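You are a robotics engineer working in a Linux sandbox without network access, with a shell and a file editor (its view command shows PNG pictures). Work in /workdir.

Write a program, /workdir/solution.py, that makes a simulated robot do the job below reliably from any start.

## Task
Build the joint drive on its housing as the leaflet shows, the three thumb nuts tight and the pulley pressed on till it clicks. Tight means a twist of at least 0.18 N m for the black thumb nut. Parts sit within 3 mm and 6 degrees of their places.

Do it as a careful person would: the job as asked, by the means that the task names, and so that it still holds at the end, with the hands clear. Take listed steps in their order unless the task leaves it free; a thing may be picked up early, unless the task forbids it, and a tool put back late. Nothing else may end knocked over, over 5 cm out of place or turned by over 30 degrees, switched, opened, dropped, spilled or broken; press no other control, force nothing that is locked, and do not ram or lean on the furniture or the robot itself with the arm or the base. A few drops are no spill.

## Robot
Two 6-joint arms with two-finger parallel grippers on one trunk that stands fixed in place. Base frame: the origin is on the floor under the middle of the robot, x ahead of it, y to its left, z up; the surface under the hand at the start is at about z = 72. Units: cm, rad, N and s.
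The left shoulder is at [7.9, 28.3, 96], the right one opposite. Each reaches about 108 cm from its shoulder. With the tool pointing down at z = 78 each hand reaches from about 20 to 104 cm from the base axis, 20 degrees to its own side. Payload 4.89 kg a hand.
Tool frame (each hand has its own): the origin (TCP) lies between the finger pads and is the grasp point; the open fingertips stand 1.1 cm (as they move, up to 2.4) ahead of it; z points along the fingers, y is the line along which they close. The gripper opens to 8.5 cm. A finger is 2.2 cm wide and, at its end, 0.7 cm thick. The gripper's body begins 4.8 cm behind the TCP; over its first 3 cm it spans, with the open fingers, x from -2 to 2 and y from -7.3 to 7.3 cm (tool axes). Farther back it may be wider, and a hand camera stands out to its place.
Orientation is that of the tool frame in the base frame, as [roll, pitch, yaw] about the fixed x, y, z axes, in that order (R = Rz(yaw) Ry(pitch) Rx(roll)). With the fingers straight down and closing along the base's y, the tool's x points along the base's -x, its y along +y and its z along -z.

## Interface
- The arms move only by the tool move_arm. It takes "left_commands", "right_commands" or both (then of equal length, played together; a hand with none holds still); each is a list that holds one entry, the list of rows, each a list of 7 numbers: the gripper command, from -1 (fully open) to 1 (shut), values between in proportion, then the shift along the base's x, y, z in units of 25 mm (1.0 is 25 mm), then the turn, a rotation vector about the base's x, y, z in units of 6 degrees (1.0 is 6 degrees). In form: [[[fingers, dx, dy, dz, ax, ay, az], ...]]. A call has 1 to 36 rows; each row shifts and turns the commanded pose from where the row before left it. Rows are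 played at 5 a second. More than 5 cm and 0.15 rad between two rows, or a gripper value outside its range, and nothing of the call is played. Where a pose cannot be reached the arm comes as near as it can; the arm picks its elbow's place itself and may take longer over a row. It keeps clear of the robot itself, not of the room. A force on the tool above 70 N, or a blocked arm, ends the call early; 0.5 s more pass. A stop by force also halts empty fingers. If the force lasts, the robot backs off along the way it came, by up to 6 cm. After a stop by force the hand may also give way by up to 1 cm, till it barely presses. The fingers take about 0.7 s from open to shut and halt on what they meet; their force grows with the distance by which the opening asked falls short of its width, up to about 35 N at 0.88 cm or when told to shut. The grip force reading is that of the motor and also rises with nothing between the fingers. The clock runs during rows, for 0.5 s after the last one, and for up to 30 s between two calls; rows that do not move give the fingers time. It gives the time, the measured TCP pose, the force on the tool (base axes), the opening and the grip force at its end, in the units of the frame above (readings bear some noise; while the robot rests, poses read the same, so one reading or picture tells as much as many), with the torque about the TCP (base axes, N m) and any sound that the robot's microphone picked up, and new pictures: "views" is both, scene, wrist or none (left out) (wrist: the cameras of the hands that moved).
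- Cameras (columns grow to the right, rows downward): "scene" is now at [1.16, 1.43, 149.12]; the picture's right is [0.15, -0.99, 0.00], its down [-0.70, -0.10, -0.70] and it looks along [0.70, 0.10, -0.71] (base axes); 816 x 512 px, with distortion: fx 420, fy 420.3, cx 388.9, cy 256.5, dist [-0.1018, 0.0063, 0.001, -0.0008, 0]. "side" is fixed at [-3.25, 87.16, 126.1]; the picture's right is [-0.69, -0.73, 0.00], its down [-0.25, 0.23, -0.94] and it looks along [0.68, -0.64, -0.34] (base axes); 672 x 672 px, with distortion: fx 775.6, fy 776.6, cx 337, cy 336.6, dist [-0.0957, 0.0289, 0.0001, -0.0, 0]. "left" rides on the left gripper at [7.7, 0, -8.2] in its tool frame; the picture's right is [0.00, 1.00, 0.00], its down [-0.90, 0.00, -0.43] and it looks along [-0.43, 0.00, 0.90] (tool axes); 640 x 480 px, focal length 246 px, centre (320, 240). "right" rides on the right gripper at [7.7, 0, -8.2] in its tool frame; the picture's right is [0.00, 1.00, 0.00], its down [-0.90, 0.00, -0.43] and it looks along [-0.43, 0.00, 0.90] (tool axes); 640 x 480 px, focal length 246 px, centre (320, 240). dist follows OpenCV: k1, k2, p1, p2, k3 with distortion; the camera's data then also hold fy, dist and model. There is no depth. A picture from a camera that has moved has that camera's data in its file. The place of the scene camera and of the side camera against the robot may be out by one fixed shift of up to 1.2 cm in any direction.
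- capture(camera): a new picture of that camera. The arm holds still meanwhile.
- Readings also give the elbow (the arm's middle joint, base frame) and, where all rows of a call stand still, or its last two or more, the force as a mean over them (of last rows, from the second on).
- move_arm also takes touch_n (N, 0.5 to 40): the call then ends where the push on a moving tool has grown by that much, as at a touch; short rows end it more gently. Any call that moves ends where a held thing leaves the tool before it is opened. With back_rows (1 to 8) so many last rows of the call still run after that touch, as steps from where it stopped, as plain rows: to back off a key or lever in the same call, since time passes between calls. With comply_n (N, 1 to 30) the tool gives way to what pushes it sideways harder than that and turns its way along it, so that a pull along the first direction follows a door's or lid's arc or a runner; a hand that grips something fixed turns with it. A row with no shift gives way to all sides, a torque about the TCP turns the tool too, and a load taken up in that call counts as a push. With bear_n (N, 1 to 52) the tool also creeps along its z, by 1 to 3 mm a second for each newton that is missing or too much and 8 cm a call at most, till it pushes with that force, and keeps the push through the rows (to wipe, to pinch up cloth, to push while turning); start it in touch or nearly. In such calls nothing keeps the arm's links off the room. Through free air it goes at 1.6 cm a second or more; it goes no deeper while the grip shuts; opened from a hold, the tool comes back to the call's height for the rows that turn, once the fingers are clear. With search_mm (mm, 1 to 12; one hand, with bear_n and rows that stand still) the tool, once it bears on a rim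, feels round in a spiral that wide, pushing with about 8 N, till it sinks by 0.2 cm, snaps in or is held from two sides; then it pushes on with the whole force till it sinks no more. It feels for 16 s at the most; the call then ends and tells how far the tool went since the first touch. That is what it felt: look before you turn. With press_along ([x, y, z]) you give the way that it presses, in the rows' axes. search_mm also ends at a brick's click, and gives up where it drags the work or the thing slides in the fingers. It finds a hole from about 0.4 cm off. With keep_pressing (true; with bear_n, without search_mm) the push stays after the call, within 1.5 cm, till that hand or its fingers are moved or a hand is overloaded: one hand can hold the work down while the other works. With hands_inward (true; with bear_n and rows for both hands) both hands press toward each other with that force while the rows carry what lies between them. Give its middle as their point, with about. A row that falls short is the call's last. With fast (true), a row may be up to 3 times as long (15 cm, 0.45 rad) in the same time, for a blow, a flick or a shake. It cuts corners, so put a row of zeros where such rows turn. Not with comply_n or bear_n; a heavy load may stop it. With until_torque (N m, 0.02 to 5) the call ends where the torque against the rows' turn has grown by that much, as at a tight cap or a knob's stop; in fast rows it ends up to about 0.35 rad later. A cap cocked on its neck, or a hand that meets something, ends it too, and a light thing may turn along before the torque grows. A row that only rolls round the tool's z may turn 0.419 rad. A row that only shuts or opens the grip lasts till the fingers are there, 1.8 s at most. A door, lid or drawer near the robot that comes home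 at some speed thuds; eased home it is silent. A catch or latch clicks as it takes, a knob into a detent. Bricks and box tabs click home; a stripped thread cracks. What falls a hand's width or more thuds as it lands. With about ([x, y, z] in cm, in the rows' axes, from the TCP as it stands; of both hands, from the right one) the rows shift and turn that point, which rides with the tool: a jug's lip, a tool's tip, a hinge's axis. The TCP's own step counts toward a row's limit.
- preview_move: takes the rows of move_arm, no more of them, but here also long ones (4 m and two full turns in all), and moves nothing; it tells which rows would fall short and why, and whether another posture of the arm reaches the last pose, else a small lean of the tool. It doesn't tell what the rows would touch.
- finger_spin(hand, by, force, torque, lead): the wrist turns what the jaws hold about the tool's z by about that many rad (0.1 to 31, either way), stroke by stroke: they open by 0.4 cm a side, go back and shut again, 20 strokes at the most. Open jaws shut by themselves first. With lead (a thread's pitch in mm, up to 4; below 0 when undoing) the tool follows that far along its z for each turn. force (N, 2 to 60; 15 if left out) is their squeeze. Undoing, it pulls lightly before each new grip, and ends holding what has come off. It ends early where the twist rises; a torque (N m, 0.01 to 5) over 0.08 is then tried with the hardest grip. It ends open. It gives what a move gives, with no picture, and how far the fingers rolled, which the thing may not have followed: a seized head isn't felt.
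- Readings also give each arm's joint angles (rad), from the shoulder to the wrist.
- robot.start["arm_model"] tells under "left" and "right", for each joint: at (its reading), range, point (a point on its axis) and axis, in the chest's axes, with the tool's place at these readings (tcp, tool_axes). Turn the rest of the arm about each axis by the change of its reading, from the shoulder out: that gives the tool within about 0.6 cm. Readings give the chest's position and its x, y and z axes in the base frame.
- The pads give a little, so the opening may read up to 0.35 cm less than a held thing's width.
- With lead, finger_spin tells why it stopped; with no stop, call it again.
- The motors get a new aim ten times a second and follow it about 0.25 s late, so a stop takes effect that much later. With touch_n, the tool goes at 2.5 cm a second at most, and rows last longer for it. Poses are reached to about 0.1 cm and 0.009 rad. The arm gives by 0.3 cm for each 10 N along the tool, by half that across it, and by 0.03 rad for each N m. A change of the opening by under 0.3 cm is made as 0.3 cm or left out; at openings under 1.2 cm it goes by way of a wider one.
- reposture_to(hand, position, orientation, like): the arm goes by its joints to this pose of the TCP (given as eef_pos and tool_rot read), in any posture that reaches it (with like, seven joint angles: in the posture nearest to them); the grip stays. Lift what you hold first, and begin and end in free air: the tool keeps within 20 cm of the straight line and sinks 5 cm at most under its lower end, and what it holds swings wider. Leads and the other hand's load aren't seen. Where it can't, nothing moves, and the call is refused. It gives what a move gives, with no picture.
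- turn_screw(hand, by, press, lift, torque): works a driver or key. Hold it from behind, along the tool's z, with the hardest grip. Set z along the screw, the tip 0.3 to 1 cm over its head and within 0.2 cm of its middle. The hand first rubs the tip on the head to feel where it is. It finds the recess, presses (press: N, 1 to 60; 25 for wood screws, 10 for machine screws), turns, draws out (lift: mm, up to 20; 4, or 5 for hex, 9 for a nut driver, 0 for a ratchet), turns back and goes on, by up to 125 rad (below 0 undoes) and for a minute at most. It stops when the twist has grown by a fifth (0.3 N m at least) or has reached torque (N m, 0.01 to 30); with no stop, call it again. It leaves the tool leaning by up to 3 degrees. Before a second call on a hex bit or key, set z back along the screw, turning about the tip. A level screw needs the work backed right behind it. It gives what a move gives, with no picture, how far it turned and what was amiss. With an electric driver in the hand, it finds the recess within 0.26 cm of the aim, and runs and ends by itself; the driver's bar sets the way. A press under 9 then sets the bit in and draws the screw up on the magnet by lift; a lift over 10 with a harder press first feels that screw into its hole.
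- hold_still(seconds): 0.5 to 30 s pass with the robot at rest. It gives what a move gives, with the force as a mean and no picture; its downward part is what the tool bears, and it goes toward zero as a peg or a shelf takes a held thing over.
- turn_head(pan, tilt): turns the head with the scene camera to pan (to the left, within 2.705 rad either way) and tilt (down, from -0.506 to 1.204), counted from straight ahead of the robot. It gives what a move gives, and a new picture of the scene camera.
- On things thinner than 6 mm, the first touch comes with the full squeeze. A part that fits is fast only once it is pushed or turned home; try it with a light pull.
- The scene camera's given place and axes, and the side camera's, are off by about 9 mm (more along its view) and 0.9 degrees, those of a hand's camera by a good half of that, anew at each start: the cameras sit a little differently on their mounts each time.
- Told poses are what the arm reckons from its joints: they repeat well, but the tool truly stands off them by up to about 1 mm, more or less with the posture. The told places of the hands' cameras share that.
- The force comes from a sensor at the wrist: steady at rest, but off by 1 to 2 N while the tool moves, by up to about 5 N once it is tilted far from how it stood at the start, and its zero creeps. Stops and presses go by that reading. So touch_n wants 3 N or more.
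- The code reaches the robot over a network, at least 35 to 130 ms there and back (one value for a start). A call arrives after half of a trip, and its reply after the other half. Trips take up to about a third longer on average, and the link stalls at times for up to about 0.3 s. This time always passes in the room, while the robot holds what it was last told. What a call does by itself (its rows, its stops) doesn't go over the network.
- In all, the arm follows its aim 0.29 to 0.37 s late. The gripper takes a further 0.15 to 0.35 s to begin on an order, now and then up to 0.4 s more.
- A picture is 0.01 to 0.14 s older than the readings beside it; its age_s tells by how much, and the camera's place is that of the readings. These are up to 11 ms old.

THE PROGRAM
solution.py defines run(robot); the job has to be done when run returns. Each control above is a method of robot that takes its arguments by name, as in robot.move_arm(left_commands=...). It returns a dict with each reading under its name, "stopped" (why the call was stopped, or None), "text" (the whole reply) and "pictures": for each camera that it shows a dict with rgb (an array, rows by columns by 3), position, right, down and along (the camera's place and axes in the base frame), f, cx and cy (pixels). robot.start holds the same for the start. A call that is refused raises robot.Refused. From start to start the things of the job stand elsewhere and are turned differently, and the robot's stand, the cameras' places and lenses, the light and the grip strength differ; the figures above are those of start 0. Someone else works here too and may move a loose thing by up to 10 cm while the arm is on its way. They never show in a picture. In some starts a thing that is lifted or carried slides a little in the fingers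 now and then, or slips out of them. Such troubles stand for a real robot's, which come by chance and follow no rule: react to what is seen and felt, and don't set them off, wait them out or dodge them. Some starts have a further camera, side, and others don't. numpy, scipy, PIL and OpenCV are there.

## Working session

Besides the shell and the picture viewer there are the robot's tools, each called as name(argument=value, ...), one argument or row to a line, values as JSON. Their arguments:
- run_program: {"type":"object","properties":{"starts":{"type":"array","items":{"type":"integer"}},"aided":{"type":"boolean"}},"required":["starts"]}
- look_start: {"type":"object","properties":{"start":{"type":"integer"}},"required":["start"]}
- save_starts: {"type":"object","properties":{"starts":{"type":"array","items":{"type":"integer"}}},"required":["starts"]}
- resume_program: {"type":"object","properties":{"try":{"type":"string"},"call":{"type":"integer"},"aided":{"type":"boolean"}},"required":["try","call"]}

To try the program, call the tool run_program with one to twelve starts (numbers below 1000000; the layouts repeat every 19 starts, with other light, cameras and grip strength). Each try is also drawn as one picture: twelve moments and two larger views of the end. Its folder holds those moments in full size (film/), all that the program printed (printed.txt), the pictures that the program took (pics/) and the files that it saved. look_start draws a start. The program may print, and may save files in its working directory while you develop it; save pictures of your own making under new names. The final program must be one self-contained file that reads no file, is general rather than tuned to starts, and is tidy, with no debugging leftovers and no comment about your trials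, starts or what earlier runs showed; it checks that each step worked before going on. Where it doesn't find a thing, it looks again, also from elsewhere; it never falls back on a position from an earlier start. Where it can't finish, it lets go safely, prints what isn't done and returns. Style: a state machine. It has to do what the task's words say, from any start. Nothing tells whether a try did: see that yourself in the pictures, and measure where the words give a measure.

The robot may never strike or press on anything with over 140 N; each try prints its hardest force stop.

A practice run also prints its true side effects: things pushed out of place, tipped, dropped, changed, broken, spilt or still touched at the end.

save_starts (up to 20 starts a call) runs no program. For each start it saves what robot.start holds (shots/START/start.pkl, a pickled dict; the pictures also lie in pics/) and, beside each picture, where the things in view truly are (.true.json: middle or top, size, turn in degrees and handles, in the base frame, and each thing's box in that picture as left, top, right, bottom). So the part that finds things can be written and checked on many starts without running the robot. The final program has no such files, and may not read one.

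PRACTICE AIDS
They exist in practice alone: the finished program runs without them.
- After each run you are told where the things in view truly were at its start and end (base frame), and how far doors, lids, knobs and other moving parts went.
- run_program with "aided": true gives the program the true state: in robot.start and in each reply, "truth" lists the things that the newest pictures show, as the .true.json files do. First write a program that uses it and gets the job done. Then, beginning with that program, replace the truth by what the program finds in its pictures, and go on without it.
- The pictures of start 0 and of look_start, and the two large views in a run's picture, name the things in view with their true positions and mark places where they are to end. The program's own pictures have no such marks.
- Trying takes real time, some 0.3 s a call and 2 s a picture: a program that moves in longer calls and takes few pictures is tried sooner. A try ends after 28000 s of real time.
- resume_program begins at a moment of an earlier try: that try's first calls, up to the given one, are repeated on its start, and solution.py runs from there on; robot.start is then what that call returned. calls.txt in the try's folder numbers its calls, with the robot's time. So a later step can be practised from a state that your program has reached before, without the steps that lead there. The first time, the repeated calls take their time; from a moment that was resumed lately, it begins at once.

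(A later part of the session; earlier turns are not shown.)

```bash
cd /workdir && ls && wc -l src/*.py && cat src/00_head.py && cat src/35_bench.py
```

```text
__pycache__
build.sh
devlib.py
devrun.py
drive.py
drive_old.py
exp1.py
exp2.py
exp3.py
final.py
my
pics
runs
shots
solution.py
src
start0
   23 src/00_head.py
  120 src/10_geometry.py
  221 src/20_shapes.py
  185 src/30_vision.py
  395 src/35_bench.py
  116 src/40_arm.py
  282 src/50_plan.py
  540 src/60_job.py
 1882 total
"""Builds the joint drive on its housing.

Both hand cameras survey the bench and are calibrated on the housing. Then, in the leaflet's order, each part is looked
at from near, picked up, lined up with its seat in one picture, lowered by touch and checked in another picture. The
nuts are run down, and tightened while the other hand holds the drive; the pulley is pressed till it clicks. A thing
that has slid in the fingers, has fallen over or is out of one arm's reach is first stood on a free spot.

Lengths are in cm and angles in rad. Poses are 4 x 4 matrices; a part's origin is the middle of its foot.
"""
import itertools
import math
from collections import namedtuple

import cv2
import numpy as np
from numpy.linalg import inv
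from scipy import ndimage
from scipy.optimize import least_squares
from scipy.spatial import ConvexHull, QhullError
from scipy.spatial.transform import Rotation
from scipy.stats import theilslopes

TAU = 2 * math.pi


# ---------------------------------------------------------------- finding things on the bench

# Which pixels have a hue, by their lightness, redness and blueness against the wood.
HUES = {
    "wood": lambda light, red, blue: (abs(red) < 0.09) & (blue > -0.25) & (blue < 0.14) & (light > 0.4),
    "dark": lambda light, red, blue: (light < 0.62) & (blue > 0.06) & (blue < 0.6) & (abs(red) < 0.25),
    "white": lambda light, red, blue: (light > 0.72) & (blue > 0.2) & (blue < 0.7) & (abs(red) < 0.25),
    "teal": lambda light, red, blue: (red < -0.45) & (blue < 1.0),
    "blue": lambda light, red, blue: blue > 0.9,
    "orange": lambda light, red, blue: (red > 0.4) & (red < 0.95) & (blue < -0.55),
    "red": lambda light, red, blue: red > 0.95,
    "steel": lambda light, red, blue: (blue > 0.13) & (light > 0.25),
    "brass": lambda light, red, blue: (red < 0.35) & (blue < -0.36),
}

# For each shape: a patch (hue, height, radius) that marks it, the least share of that patch which must have the
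# hue, and the least score of its outline.
Looks = namedtuple("Looks", "hue height radius share score")
LOOKS = {
    "housing": Looks("dark", PLATE, 4.6, 0.55, 0.5),
    "cover": Looks("white", 0.8, 2.6, 0.3, 0.55),
    "disc": Looks("orange", 1.0, 3.3, 0.3, 0.45),
    "flange": Looks("blue", 0.7, 3.2, 0.3, 0.45),
    "pulley": Looks("red", 1.2, 1.7, 0.35, 0.3),
    "nut": Looks("dark", 1.6, 1.1, 0.4, 0.45),
    "cam": Looks("brass", 0.8, 0.9, 0.4, 0.3),
    "bearing": Looks("odd", 0.9, 1.5, 0.45, 0.25),
    "pin": Looks("odd", 2.3, 0.3, 0.4, 0.55),
    "lying pin": Looks("steel", 0.7, 0.5, 0.3, 0.6),
    "lying nut": Looks("dark", 1.4, 0.6, 0.35, 0.45),
    "leaning nut": Looks("dark", 1.2, 0.9, 0.4, 0.5),
    "upturned nut": Looks("brass", 2.0, 0.7, 0.3, 0.45),
}
# Where on the housing a falling pin or nut may come to rest: near a ring of which radius, and at which height.
PERCHES = {"pin": (3.4, PLATE), "nut": (4.4, NUT_SEAT)}
SURE_MARGIN = 0.15
ROUGH_LEVEL = 72.0
CELL = 0.2

Candidate = namedtuple("Candidate", "margin thing")


def hue_map(view, hue, level):
    """How much each pixel has a hue, from 0 to 1; odd pixels are those that the wood's grain doesn't explain."""
    if hue != "odd":
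        light, red, blue = cv2.split(view.colours)
        return HUES[hue](light, red / (light + 0.15), blue / (light + 0.15)).astype(np.float32)
    scale = view.focal / (view.eye[2] - level)
    wood, logs = hue_map(view, "wood", level), np.log(view.balanced + 0.1)
    around = cv2.GaussianBlur(np.dstack([logs * wood[..., None], wood]), (0, 0), 1.2 * scale)
    rest = cv2.GaussianBlur(logs, (0, 0), 0.15 * scale) - around[..., :3] / (around[..., 3:] + 1e-3)
    grain = rest[cv2.erode(wood, np.ones((9, 9))) > 0][::7]
    if len(grain) < 100:
        return np.ones_like(wood)
    for _ in range(3):
        whiten = inv(np.linalg.cholesky(np.cov(grain.T) + 1e-6 * np.eye(3))).T
        grain = grain[np.linalg.norm(grain @ whiten, axis=1) < 3.5]
    return np.clip((np.linalg.norm(rest @ whiten, axis=2) - 4) / 5, 0, 1).astype(np.float32)


class Chart:
    """Views of a stretch of the bench, laid over each other on a grid. What is known gets masked out of them."""

    def __init__(self, views, level, low, high):
        self.views, self.level, self.hue_maps = views, level, {}
        self.cells = np.stack(np.meshgrid(*(np.arange(a, b, CELL) for a, b in zip(low, high)), indexing="ij"), -1)
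        self.masks = [np.ones(view.colours.shape[:2], np.float32) for view in views]
        for view, mask in zip(views, self.masks):
            for box in finger_boxes(view.opening) + [[-0.1], [0.1]]:
                self.blot(mask, view.project(apply(view.tool, list(itertools.product(*box.T)))))

    @staticmethod
    def blot(mask, pixels):
        cv2.fillConvexPoly(mask, cv2.convexHull(np.clip(pixels, -9000, 9000).round().astype(np.int32)), 0)

    def hide(self, thing, margin=0.35):
        rims = thing.shape.rims
        middles = rims.mean(1, keepdims=True)
        rims = apply(thing.pose, rims + margin * unit((rims - middles) * [1, 1, 0]))
        for view, mask in zip(self.views, self.masks):
            for pixels in view.project(rims):
                self.blot(mask, pixels)

    def hide_hue(self, hue):
        """Masks out what has a hue, and what that encloses."""
        for view, mask in zip(self.views, self.masks):
            patches = ndimage.binary_opening(hue_map(view, hue, self.level), iterations=2)
            mask[ndimage.binary_dilation(ndimage.binary_fill_holes(patches), iterations=4)] = 0

    def layers(self, hue, height):
        """For each view, the hue at a height over each cell, and how much the view counts there."""
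        if hue not in self.hue_maps:
            self.hue_maps[hue] = [hue_map(view, hue, self.level) for view in self.views]
        points = np.dstack([self.cells, np.full(self.cells.shape[:2], self.level + height)])
        values, weights = [], []
        for view, mask, image in zip(self.views, self.masks, self.hue_maps[hue]):
            pixels = view.project(points)
            values.append(pick_out(image, pixels))
            weights.append(pick_out(mask, pixels) * (1e3 / ((points - view.eye) ** 2).sum(-1)))
        return np.array(values), np.array(weights)

    def mean(self, hue, height, doubt=1e-6):
        """The hue over all views; doubt lowers it where few views count."""
        values, weights = self.layers(hue, height)
        return (values * weights).sum(0) / (weights.sum(0) + doubt)

    def spots(self, looks, allowed):
        """The places where a patch has a kind's hue, the likeliest first. An odd patch must also stand alone."""
        hue = self.mean(looks.hue, looks.height, 0.3)
        patch = round_patch(looks.radius)
        shares = cv2.filter2D(hue, -1, patch / patch.sum())
        if looks.hue == "odd":
            ring = round_patch(looks.radius + 1.4) - np.pad(round_patch(looks.radius + 0.8), 3)
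            shares -= cv2.filter2D(hue, -1, ring / ring.sum())
        ranks = cv2.GaussianBlur(shares, (0, 0), 0.2 / CELL) * (shares > looks.share) * allowed
        while ranks.max() > 0:
            spot = self.cells[np.unravel_index(ranks.argmax(), ranks.shape)]
            ranks[np.linalg.norm(self.cells - spot, axis=-1) < 1.5 * looks.radius + 1] = 0
            yield spot

    def showing(self, point):
        """The views that show a point, the nearest first."""
        views = [view for view, mask in zip(self.views, self.masks)
                 if pick_out(mask, view.project(point)[None, None]) > 0.5]
        return sorted(views, key=lambda view: np.linalg.norm(view.eye - point))


def band_score(views, pose, others):
    """How much of a lying pin's length is steel grey, less how much of what surrounds it is."""
    along = apply(pose, np.linspace((-0.9, 0, 0.7), (0.9, 0, 0.7), 12))
    around = apply(pose, np.c_[polar(1, turns(24)) * (1.8, 0.9), np.full(24, 0.7)])
    greys, shares = [hue_map(view, "steel", 0) for view in views], []
    for points in (along, around):
        seen = np.concatenate([pick_out(grey, view.project(points)[None])[0, view.shows(points, others)]
                               for view, grey in zip(views, greys)])
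        shares.append(seen.sum() / (len(seen) + 1))
    return shares[0] - 2 * shares[1]


def fit_askew(views, shape, pose, others):
    """Fits a wide part that may rest on another with its edge, and gives the upright pose nearest to that."""
    fit = refine(views, shape, pose, (1, 1, 0.4, 0.12, 0.12, 0.3), others, spans=(5, 4, 3, 2, 1.5))
    x, y, _ = apply(fit.pose, (0, 0, shape.height / 2))
    return Fit(upright(x, y, max(fit.pose[2, 3], pose[2, 3]), yaw_of(fit.pose)), fit.score)


def identify(thing, views, others, least_score=None):
    """Fits a part near its supposed place, however it is turned; as one that has fallen over, if that fits better."""
    candidates = []
    for shape in sorted(shapes_of(thing.shape.kind), key=lambda shape: shape is not thing.shape):
        pose = sweep(views[0], shape, thing.pose, 0.5 + 0.25 * shape.radius, others, shape.symmetry)
        fit = refine(views, shape, pose, (1, 1, 0, 0, 0, 0.3), others, spans=(3, 2, 1.5))
        if LOOKS[shape.name].hue == "steel":
            fit = Fit(fit.pose, band_score(views, fit.pose, others))
        elif shape.radius > 3 and 0.2 < fit.score < 0.6:
            fit = fit_askew(views, shape, fit.pose, others)
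        DEBUG.append((("top " if least_score else "") + shape.name, thing.pose[:2, 3], *fit))
        candidates.append(Candidate(fit.score - (least_score or LOOKS[shape.name].score), Thing(shape, fit.pose)))
        if candidates[-1].margin > SURE_MARGIN:
            break
    return max(candidates, key=lambda candidate: candidate.margin)


def round_patch(radius):
    return cv2.getStructuringElement(cv2.MORPH_ELLIPSE, (2 * int(radius / CELL + 0.6) + 1,) * 2)


def largest_region(mask, deep, wide):
    """The largest piece of a mask once its holes are filled and all that is smaller than a rectangle is gone."""
    rectangle = np.ones((round(deep / CELL) | 1, round(wide / CELL) | 1))
    filled = ndimage.binary_fill_holes(mask).astype(np.uint8)
    labels, _ = ndimage.label(cv2.morphologyEx(filled, cv2.MORPH_OPEN, rectangle))
    return labels == 1 + np.bincount(labels.ravel(), minlength=2)[1:].argmax()


def fixture(level, cells, radius, tops):
    """A thing that is no part of the drive, as columns on cells of the bench."""
    columns = np.column_stack(np.broadcast_arrays(*cells.T, radius, 0.0, tops))
    return Thing(Shape("fixture", [], columns), upright(0, 0, level))


class Bench:
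    """What stands on the bench, as far as pictures have shown it."""

    def __init__(self):
        self.level = ROUGH_LEVEL
        self.outline = None
        self.leaflet = None
        self.rack = None
        self.housing = None
        self.built = []
        self.loose = []
        self.blocked = []
        self.ruled_out = []

    def mounted(self):
        return [Thing(shape, self.housing @ seat) for shape, seat in self.built]

    def things(self, without=None):
        things = [thing for thing in (self.leaflet, self.rack) if thing] + self.blocked + self.loose + self.mounted()
        if self.housing is not None:
            things.append(Thing(SHAPES["housing"], self.housing))
        return [thing for thing in things if without is None or thing.pose is not without.pose]

    def replace(self, old, new):
        """Notes that a thing now stands elsewhere, or, without a new one, that it's no longer loose."""
        if new is not None and new.shape.kind == "housing":
            self.housing = new.pose
        else:
            self.loose = [thing for thing in self.loose if thing is not old] + ([new] if new else [])

    def missing(self, kind):
        """How many things of a kind haven't been found."""
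        return COUNTS.get(kind, 1) - sum(thing.shape.kind == kind for thing in self.things())

    def open_places(self, kind):
        """The places on the housing that still wait for a part of a kind."""
        taken = [seat[:2, 3] for shape, seat in self.built if shape.kind == kind]
        return [place for place in PLACES[kind] if all(np.linalg.norm(place[:2] - spot) > 1 for spot in taken)]

    def inset(self, points):
        """How far points lie inside the bench's outline."""
        return -(np.asarray(points) @ self.outline[:, :2].T + self.outline[:, 2]).max(-1)

    def room(self, points, without=None):
        """How far points of the bench's top lie from the nearest thing."""
        columns = columns_of(self.things(without))
        distances = np.linalg.norm(np.asarray(points)[..., None, :] - columns[:, :2], axis=-1)
        return (distances - columns[:, 2]).min(-1, initial=99)

    def map_fixtures(self, chart):
        """Finds the bench's outline, the leaflet, which leans back from its foot, and the flat pin rack."""
        wood = chart.mean("wood", 0)
        self.outline = ConvexHull(chart.cells[largest_region(wood - chart.mean("odd", 0) > 0.6, 3, 3)]).equations
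        on_bench = self.inset(chart.cells) > 0
        paper = largest_region((wood < 0.15) & (chart.layers("wood", 0)[1].sum(0) > 0) & on_bench, 3, 18)
        rack = largest_region((chart.mean("teal", 1.0) > 0.5) & on_bench & ~paper, 3, 3)
        self.leaflet = self.rack = None
        if paper.any():
            rows = np.flatnonzero(paper.any(0))
            x, y = chart.cells[paper.argmax(0)[rows], rows].T
            front = x < np.median(x) + 4
            slope, offset, *_ = theilslopes(x[front], y[front])
            back, across = (grid.ravel() for grid in np.meshgrid(
                np.arange(1.0, 13, 1.5), np.linspace(y[front].min(), y[front].max(), 30)))
            self.leaflet = fixture(self.level, np.c_[offset + slope * across + back, across], 1.2, 2.3 * back + 1)
        if rack.any():
            corners = cv2.boxPoints(cv2.minAreaRect(chart.cells[rack].astype(np.float32)))
            inner = corners + 0.7 * unit(corners.mean(0) - corners)
            cells = np.linspace(np.linspace(inner[0], inner[1], 9), np.linspace(inner[3], inner[2], 9), 9)
            self.rack = fixture(self.level, cells.reshape(-1, 2), 0.7, 1.1)

    def chart(self, views):
        chart = Chart(views, self.level, (40, -64), (120, 64))
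        self.map_fixtures(chart)
        return chart

    def spot_housing(self, views):
        """Finds the housing roughly, in views from cameras that aren't calibrated yet."""
        chart = self.chart(views)
        for spot in chart.spots(LOOKS["housing"], self.inset(chart.cells) > 4):
            for view in chart.showing(np.r_[spot, self.level + PLATE])[:2]:
                fit = fit_uncalibrated(view, upright(*spot, self.level), True)
                if fit.score > LOOKS["housing"].score:
                    return upright(*fit.pose[:2, 3], self.level, yaw_of(fit.pose))
        return None

    def follow_housing(self, views, extra=()):
        """Fits the housing near its last known pose, and farther off if it isn't there. Tells whether it was found."""
        holes = [k for k, hole in enumerate(PLACES["pin"]) if any(hole is place for place in self.open_places("pin"))]
        shape = make_housing(holes, covered=not self.open_places("cover"))

        def fit_at(pose):
            for spans in ((5, 3), (2, 1.5)):
                others = [Thing(part, pose @ seat) for part, seat in self.built if part.kind != "cover"] + list(extra)
                pose, score = refine(views, shape, pose, (1, 1, 0.05, 0, 0, 0.2), others, spans)
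            return Fit(pose, score)

        known, fits = upright(*self.housing[:2, 3], self.level, yaw_of(self.housing)), []
        for reach in (0, 2, 12):
            fit = fit_at(sweep(views[0], shape, turned_by(known, -TAU / 6), reach, extra, TAU / 3) if reach else known)
            if reach and not self.built:
                fit = max((fit_at(turned_by(fit.pose, yaw)) for yaw in turns(3)), key=lambda fit: fit.score)
            DEBUG.append(("housing", reach, fit.pose, fit.score))
            fits.append(fit)
            if fit.score > 0.55:
                self.housing = fit.pose
                return True
        if fits[0].score > max(0.42, max(fit.score for fit in fits) - 0.03):
            self.housing = fits[0].pose
            return True
        return False

    def recognise(self, views):
        """Finds all that stands on the bench anew, from views that cover it."""
        chart = self.chart(views)
        earlier, self.loose, self.blocked = self.loose, [], []
        if self.housing is not None and not self.follow_housing(chart.showing(self.housing[:3, 3] + [0, 0, PLATE])[:3]):
            self.housing = self.housing if self.built else None
        chart.hide_hue("teal")
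        for thing in self.things(self.rack):
            chart.hide(thing, 1.3 if thing is self.leaflet else 0.35)
        for kind in dict.fromkeys(SHAPES[name].kind for name in LOOKS):
            found = sorted(self.candidates(chart, kind), key=lambda candidate: -candidate.margin)
            for _, thing in itertools.chain(found, self.faint_candidates(chart, kind, earlier)):
                free = self.room(thing.pose[:2, 3], self.rack) > 0.9 * min(LOOKS[thing.shape.name].radius, 1.5)
                if free and self.missing(kind):
                    self.replace(None, thing)
                    chart.hide(thing)

    def candidates(self, chart, kind):
        """What is found of a kind at the free spots that have one of its hues."""
        sure = []
        for shape in shapes_of(kind) if self.missing(kind) else ():
            looks = LOOKS[shape.name]
            least_room = 0.8 * min(looks.radius, 1.5) + 0.5 * (looks.hue == "odd")
            for spot in itertools.islice(chart.spots(looks, self.inset(chart.cells) > 1), 30):
                views = chart.showing(np.r_[spot, self.level + looks.height])[:3]
                if (len(views) < 2 or self.room(spot, self.rack) < least_room
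                        or any(np.linalg.norm(spot - other) < shape.radius for other in sure)):
                    continue
                candidate = identify(Thing(shape, upright(*spot, self.level)), views, self.things())
                if candidate.margin < 0 or self.is_ruled_out(candidate.thing):
                    continue
                yield candidate
                if candidate.margin > SURE_MARGIN:
                    sure.append(candidate.thing.pose[:2, 3])
                if len(sure) >= self.missing(kind):
                    return

    def faint_candidates(self, chart, kind, earlier):
        """Things of a kind that show only faintly now, but at a place where they were seen before."""
        for thing in earlier:
            looks = LOOKS[thing.shape.name]
            views = chart.showing(thing.pose[:3, 3] + [0, 0, looks.height])[:3]
            if thing.shape.kind == kind and self.missing(kind) and views and not self.is_ruled_out(thing):
                candidate = identify(thing, views, self.things())
                if candidate.margin > -0.35 * looks.score:
                    yield candidate

    def find_fallen(self, views, kind):
        """Finds a part that has fallen onto the housing, into a seat or not."""
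        candidates = []
        for shape in PINS_ON_PLATE if kind == "pin" else [SHAPES[kind]]:
            fits = self.plain_fits(views, shape) if kind in PERCHES else self.coloured_fits(views, shape)
            candidates += [Candidate(score - LOOKS[shape.name].score, Thing(shape, pose)) for pose, score in fits]
        best = max(candidates, key=lambda candidate: candidate.margin, default=None)
        DEBUG.append(("fallen " + best.thing.shape.name, [tilt_of(best.thing.pose)], inv(self.housing) @ best.thing.pose, best.margin) if best else ("fallen", [0], np.eye(4), -1))
        return best.thing if best and best.margin > 0 else None

    def coloured_fits(self, views, shape):
        """Fits of a part that nothing else resembles, anywhere on the housing, level or askew."""
        others, seat = self.things(), PLACES[shape.kind][0]
        guesses = [self.housing @ upright(*seat)]
        for height, view in zip(np.arange(PLATE, seat[2] + 2.5, 0.4), itertools.cycle(views)):
            middle = self.housing @ upright(0, 0, height)
            guesses.append(sweep(view, shape, middle, max(2.5, 6 - shape.radius), others, shape.symmetry))
        for guess, askew in itertools.product(guesses, (0, 0.2)):
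            pose, score = refine(views, shape, guess, (1, 1, 1, askew, askew, 0.3), others, spans=(7, 5, 4, 3, 2, 1.5))
            yield Fit(pose, score - 0.4 * askew)

    def plain_fits(self, views, shape):
        """Fits of a pin or nut in a free seat or on the face that would catch it, clear of what is there already."""
        others, (ring, height) = self.things(), PERCHES[shape.kind]
        columns = columns_of(others)
        guesses = [self.housing @ upright(*place) for place in self.open_places(shape.kind) if not shape.righted]
        for spot, view in zip(polar(ring, turns(24)), itertools.cycle(views)):
            guesses.append(sweep(view, shape, self.housing @ upright(*spot, height), 1.6, others, shape.symmetry))
        for guess in guesses:
            fit = refine(views, shape, guess, (1, 1, 0.03, 0, 0, 0.3), others, spans=(3, 2, 1.5))
            tall = columns[columns[:, 4] > fit.pose[2, 3] + 0.9]
            if (np.linalg.norm(tall[:, :2] - fit.pose[:2, 3], axis=1) > tall[:, 2] + 0.3).all():
                yield fit

    def seat_of(self, thing):
        """The seat, if any, in which a part sits."""
        pose = inv(self.housing) @ thing.pose
        for place in self.open_places(thing.shape.kind):
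            if not thing.shape.righted and np.linalg.norm(pose[:3, 3] - place) < 0.25 and tilt_of(pose) < 0.06:
                return upright(*place)
        return None

    def is_ruled_out(self, thing):
        return any(apart(thing, other) < 1 for other in self.ruled_out)

    def still_there(self, view, thing):
        """Whether a view leaves no doubt that a thing stands where it did."""
        others = self.things(thing)
        if view.shows(apply(thing.pose, thing.shape.rims.reshape(-1, 3)), others).mean() < 0.9:
            return True
        fit = refine([view], thing.shape, thing.pose, (0.3, 0.3, 0, 0, 0, 0.1), others, spans=(4, 2, 1.5))
        DEBUG.append(("still " + thing.shape.name, thing.pose[:2, 3], fit.pose, fit.score))
        return fit.score > 0.2
```

```bash
cd /workdir && cat my/t27.py my/t25.py my/drops.py my/drops.json
```

```text
from t25 import *
import drive, multiprocessing as mp
FULL={v:k for k,v in NAMES.items()}
def truth_of(V,b,kind):
    T={tuple(t['centre']):t for v in V for t in v.meta['truth'] if t['name']==FULL[kind]}
    out=[]
    for t in T.values():
        r=apply(inv(b.housing),t['centre'])
        if np.hypot(*r[:2])<7.5 and r[2]>4 and not any(x.shape.kind==kind and np.linalg.norm(x.pose[:2,3]-t['centre'][:2])<.5 for x in b.mounted()): out.append((r,t['tilt']))
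    return out
def cases():
    seen=set(); out=[]
    for run in sorted(glob.glob('runs/03[0-9]_start*')):
        for g in groups(run[5:]):
            m=load(g[-1]); kind=g[0].split('_')[-1][:-3]; kind={'lyingpin':'pin','lyingnut':'nut','leaningnut':'nut','upturnednut':'nut'}.get(kind,kind)
            key=(run,kind,len(m['built']),tuple(sorted(tuple(np.round(apply(inv(m['H']),t['centre'])*2)) for t in m['truth'] if t['name']==FULL[kind] and t['centre'][2]>76)))
            if key in seen: continue
            seen.add(key); out.append((g,kind))
    return out
def one(a):
    g,kind=a; V=[loadview(f) for f in g]; b=bench_of(V)
    if not b.open_places(kind): return None
    t0=time.time(); t=b.find_fallen(V,kind); dt=time.time()-t0; d=drive.DEBUG[-1]; T=truth_of(V,b,kind)
    s=f"{g[0][5:18].split('/')[0]:12s}{os.path.basename(g[0])[:4]} {kind:7s} {dt:4.1f}s "
    P=d[2]; name=d[0][7:]
    if name:
        sh=SHAPES[name]; c=apply(P,(0,0,.5 if name=='lying pin' else sh.height/2)); err=min([np.linalg.norm(c-r) for r,_ in T],default=9)
        s+=f"{name:10s} m{d[3]:5.2f} at {c.round(1)} tilt {math.degrees(d[1][0]):3.0f} err {err:.1f} "
        s+=('ok  ' if err<(.45 if kind!='cover' else 1.8) else 'WRONG') if d[3]>0 else ('MISS' if T else 'none')
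        if t and b.seat_of(t) is not None: s+=' seated'
    return s+' | '+' '.join(f'{r.round(1)}t{ti}' for r,ti in T)
if __name__=='__main__':
    C=[c for c in cases() if len(sys.argv)<2 or c[1] in sys.argv[1:]]
    with mp.Pool(2) as p:
        import re
        for s in p.imap(one,C):
            if s: print(re.sub(r'\[ +','[',re.sub(r'(?<=[\d.]) {2,}(?=[-\d])',' ',s)))
from dv import *
from PIL import Image
def groups(run):
    fs=sorted(glob.glob(f'runs/{run}/*_search_drive_*.vw'))
    return [fs[i:i+3] for i in range(0,len(fs)-2,3)]
def bench_of(V):
    m=V[0].meta; b=Bench(); b.level=m['level']; b.housing=m['H']; b.built=[(SHAPES[n],p) for n,p in m['built']]
    b.follow_housing(V); return b
def crop(v,b,size=260,half=None,z=6):
    c=v.project(b.housing[:3,3]+[0,0,z]); return overlay(v,[],size,half or 7.5*v.focal/np.linalg.norm(v.eye-b.housing[:3,3]-[0,0,z]),centre=c,g=.6)
if __name__=='__main__':
    for run in sys.argv[1:]:
        print(run,[os.path.basename(g[0])[:4]+os.path.basename(g[0])[17:-3] for g in groups(run)])
"""Development only: lets parts fall over the housing, to practise the recovery."""
import sys; sys.path.insert(0,'/workdir')
import pickle, numpy as np, drive, devrun, json
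from drive import *
class Done(Exception): pass
FULL={'cam':'brass cam','bearing':'ball bearing','disc':'orange lobed disc','pin':'steel pin','flange':'blue output flange','cover':'white cover','nut':'black thumb nut','pulley':'red pulley'}
def start(robot):
    cfg=json.load(open('/workdir/my/drops.json')); devrun.MAXREAL=cfg['real']
    key=np.array(robot.start['left_eef_pos'],float)
    s=next(int(s) for s in cfg['plans'] if np.allclose(key,pickle.load(open(f'/workdir/shots/{s}/start.pkl','rb'))['left_eef_pos'],atol=.1))
    todo=dict(cfg['plans'][str(s)]); rng=np.random.default_rng(s+cfg['seed']); skip=set(); st={'fails':0}
    carry,search,choose,left=Job.carry,Job.search_drive,Job.choose,Job.steps_left
    def steps_left(self):
        L=[k for k,c in COUNTS.items() for _ in range(c)]
        for sh,_ in self.bench.built: L.remove(sh.kind)
        return [k for k in L if k not in skip]
    def mycarry(self):
        nxt=carry(self); kind=self.thing.shape.kind
        if nxt!=self.align: return nxt
        if not todo.get(kind):
            if kind in('nut','pulley'):
                skip.add(kind); self.tightened=3
                return self.set_down
            return nxt
        todo[kind]-=1; arm=self.arm; st['fails']=0
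        off=np.zeros(5) if rng.random()<cfg['straight'] else np.r_[polar(rng.uniform(.2,cfg['off']),rng.uniform(0,TAU)),0,rng.normal(0,.15),0]
        if kind=='nut' or kind=='pin':
            if off.any(): off[:2]=(self.bench.housing[:2,3]-arm.stance[:2])*rng.uniform(.1,.8)+off[:2]*.5
        if off.any() and arm.reaches(arm.stance+off): arm.move(arm.stance+off,rest=1)
        devrun.log('DROP',kind,off.round(2)); arm.set_fingers(arm.opening+1.5); arm.move(rest=4)
        self.load=None; self.bench.replace(self.thing,None); self.setbacks=self.states=0
        return self.search_drive
    def mysearch(self):
        kind=self.steps_left()[0]; nxt=search(self); R=self.robot; H=self.bench.housing
        for t in R.truth or []:
            if t['name']==FULL[kind] and not any(np.linalg.norm(x.pose[:2,3]-t['centre'][:2])<.4 for x in self.bench.mounted()[:-1 if nxt==self.choose and self.steps_left()[:1]!=[kind] else None] if x.shape.kind==kind) and np.linalg.norm(t['centre'][:2]-H[:2,3])<9:
                devrun.log('TRUTH',kind,t['centre'],'rel',apply(inv(H),t['centre']).round(1),'tilt',t['tilt'],'z',t['foot_top_z'],'->',nxt.__name__)
        if nxt==self.choose and self.bench.missing(kind)>0:
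            st['fails']+=1
            if st['fails']==1: return self.survey
            if kind=='pin' and any(t.shape.kind=='pin' for t in self.bench.loose): return nxt
            if kind=='nut' and any(t.shape.kind=='nut' for t in self.bench.loose): return nxt
            raise Done()
        return nxt
    def mychoose(self):
        if 'nut' in self.steps_left()[:1] and not todo.get('nut'): skip.add('nut'); self.tightened=3
        if not any(todo.get(k) for k in self.steps_left()) and not any(self.bench.missing(k)>0 for k in self.steps_left()[:1]) and self.steps_left()[:1]!=[self.thing and self.thing.shape.kind]: raise Done()
        if not self.steps_left(): raise Done()
        return choose(self)
    mysearch.__name__='search_drive'
    Job.carry,Job.search_drive,Job.choose,Job.steps_left=mycarry,mysearch,mychoose,steps_left
    devrun.start(robot)
{"real":1500,"seed":0,"straight":0.3,"off":2.5,"plans":{
"1":{"cam":3,"bearing":3,"pin":3},"2":{"cam":3,"bearing":3,"disc":3},"6":{"bearing":3,"pin":5},"7":{"cam":4,"flange":3},
"9":{"pin":7},"10":{"pin":7},
"13":{"disc":3,"flange":3,"cover":3},"14":{"disc":2,"flange":2,"cover":2},"15":{"flange":2,"cover":3,"nut":2},"16":{"cover":2,"nut":4},
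"17":{"nut":3,"pulley":3},"18":{"pulley":4}}}
```

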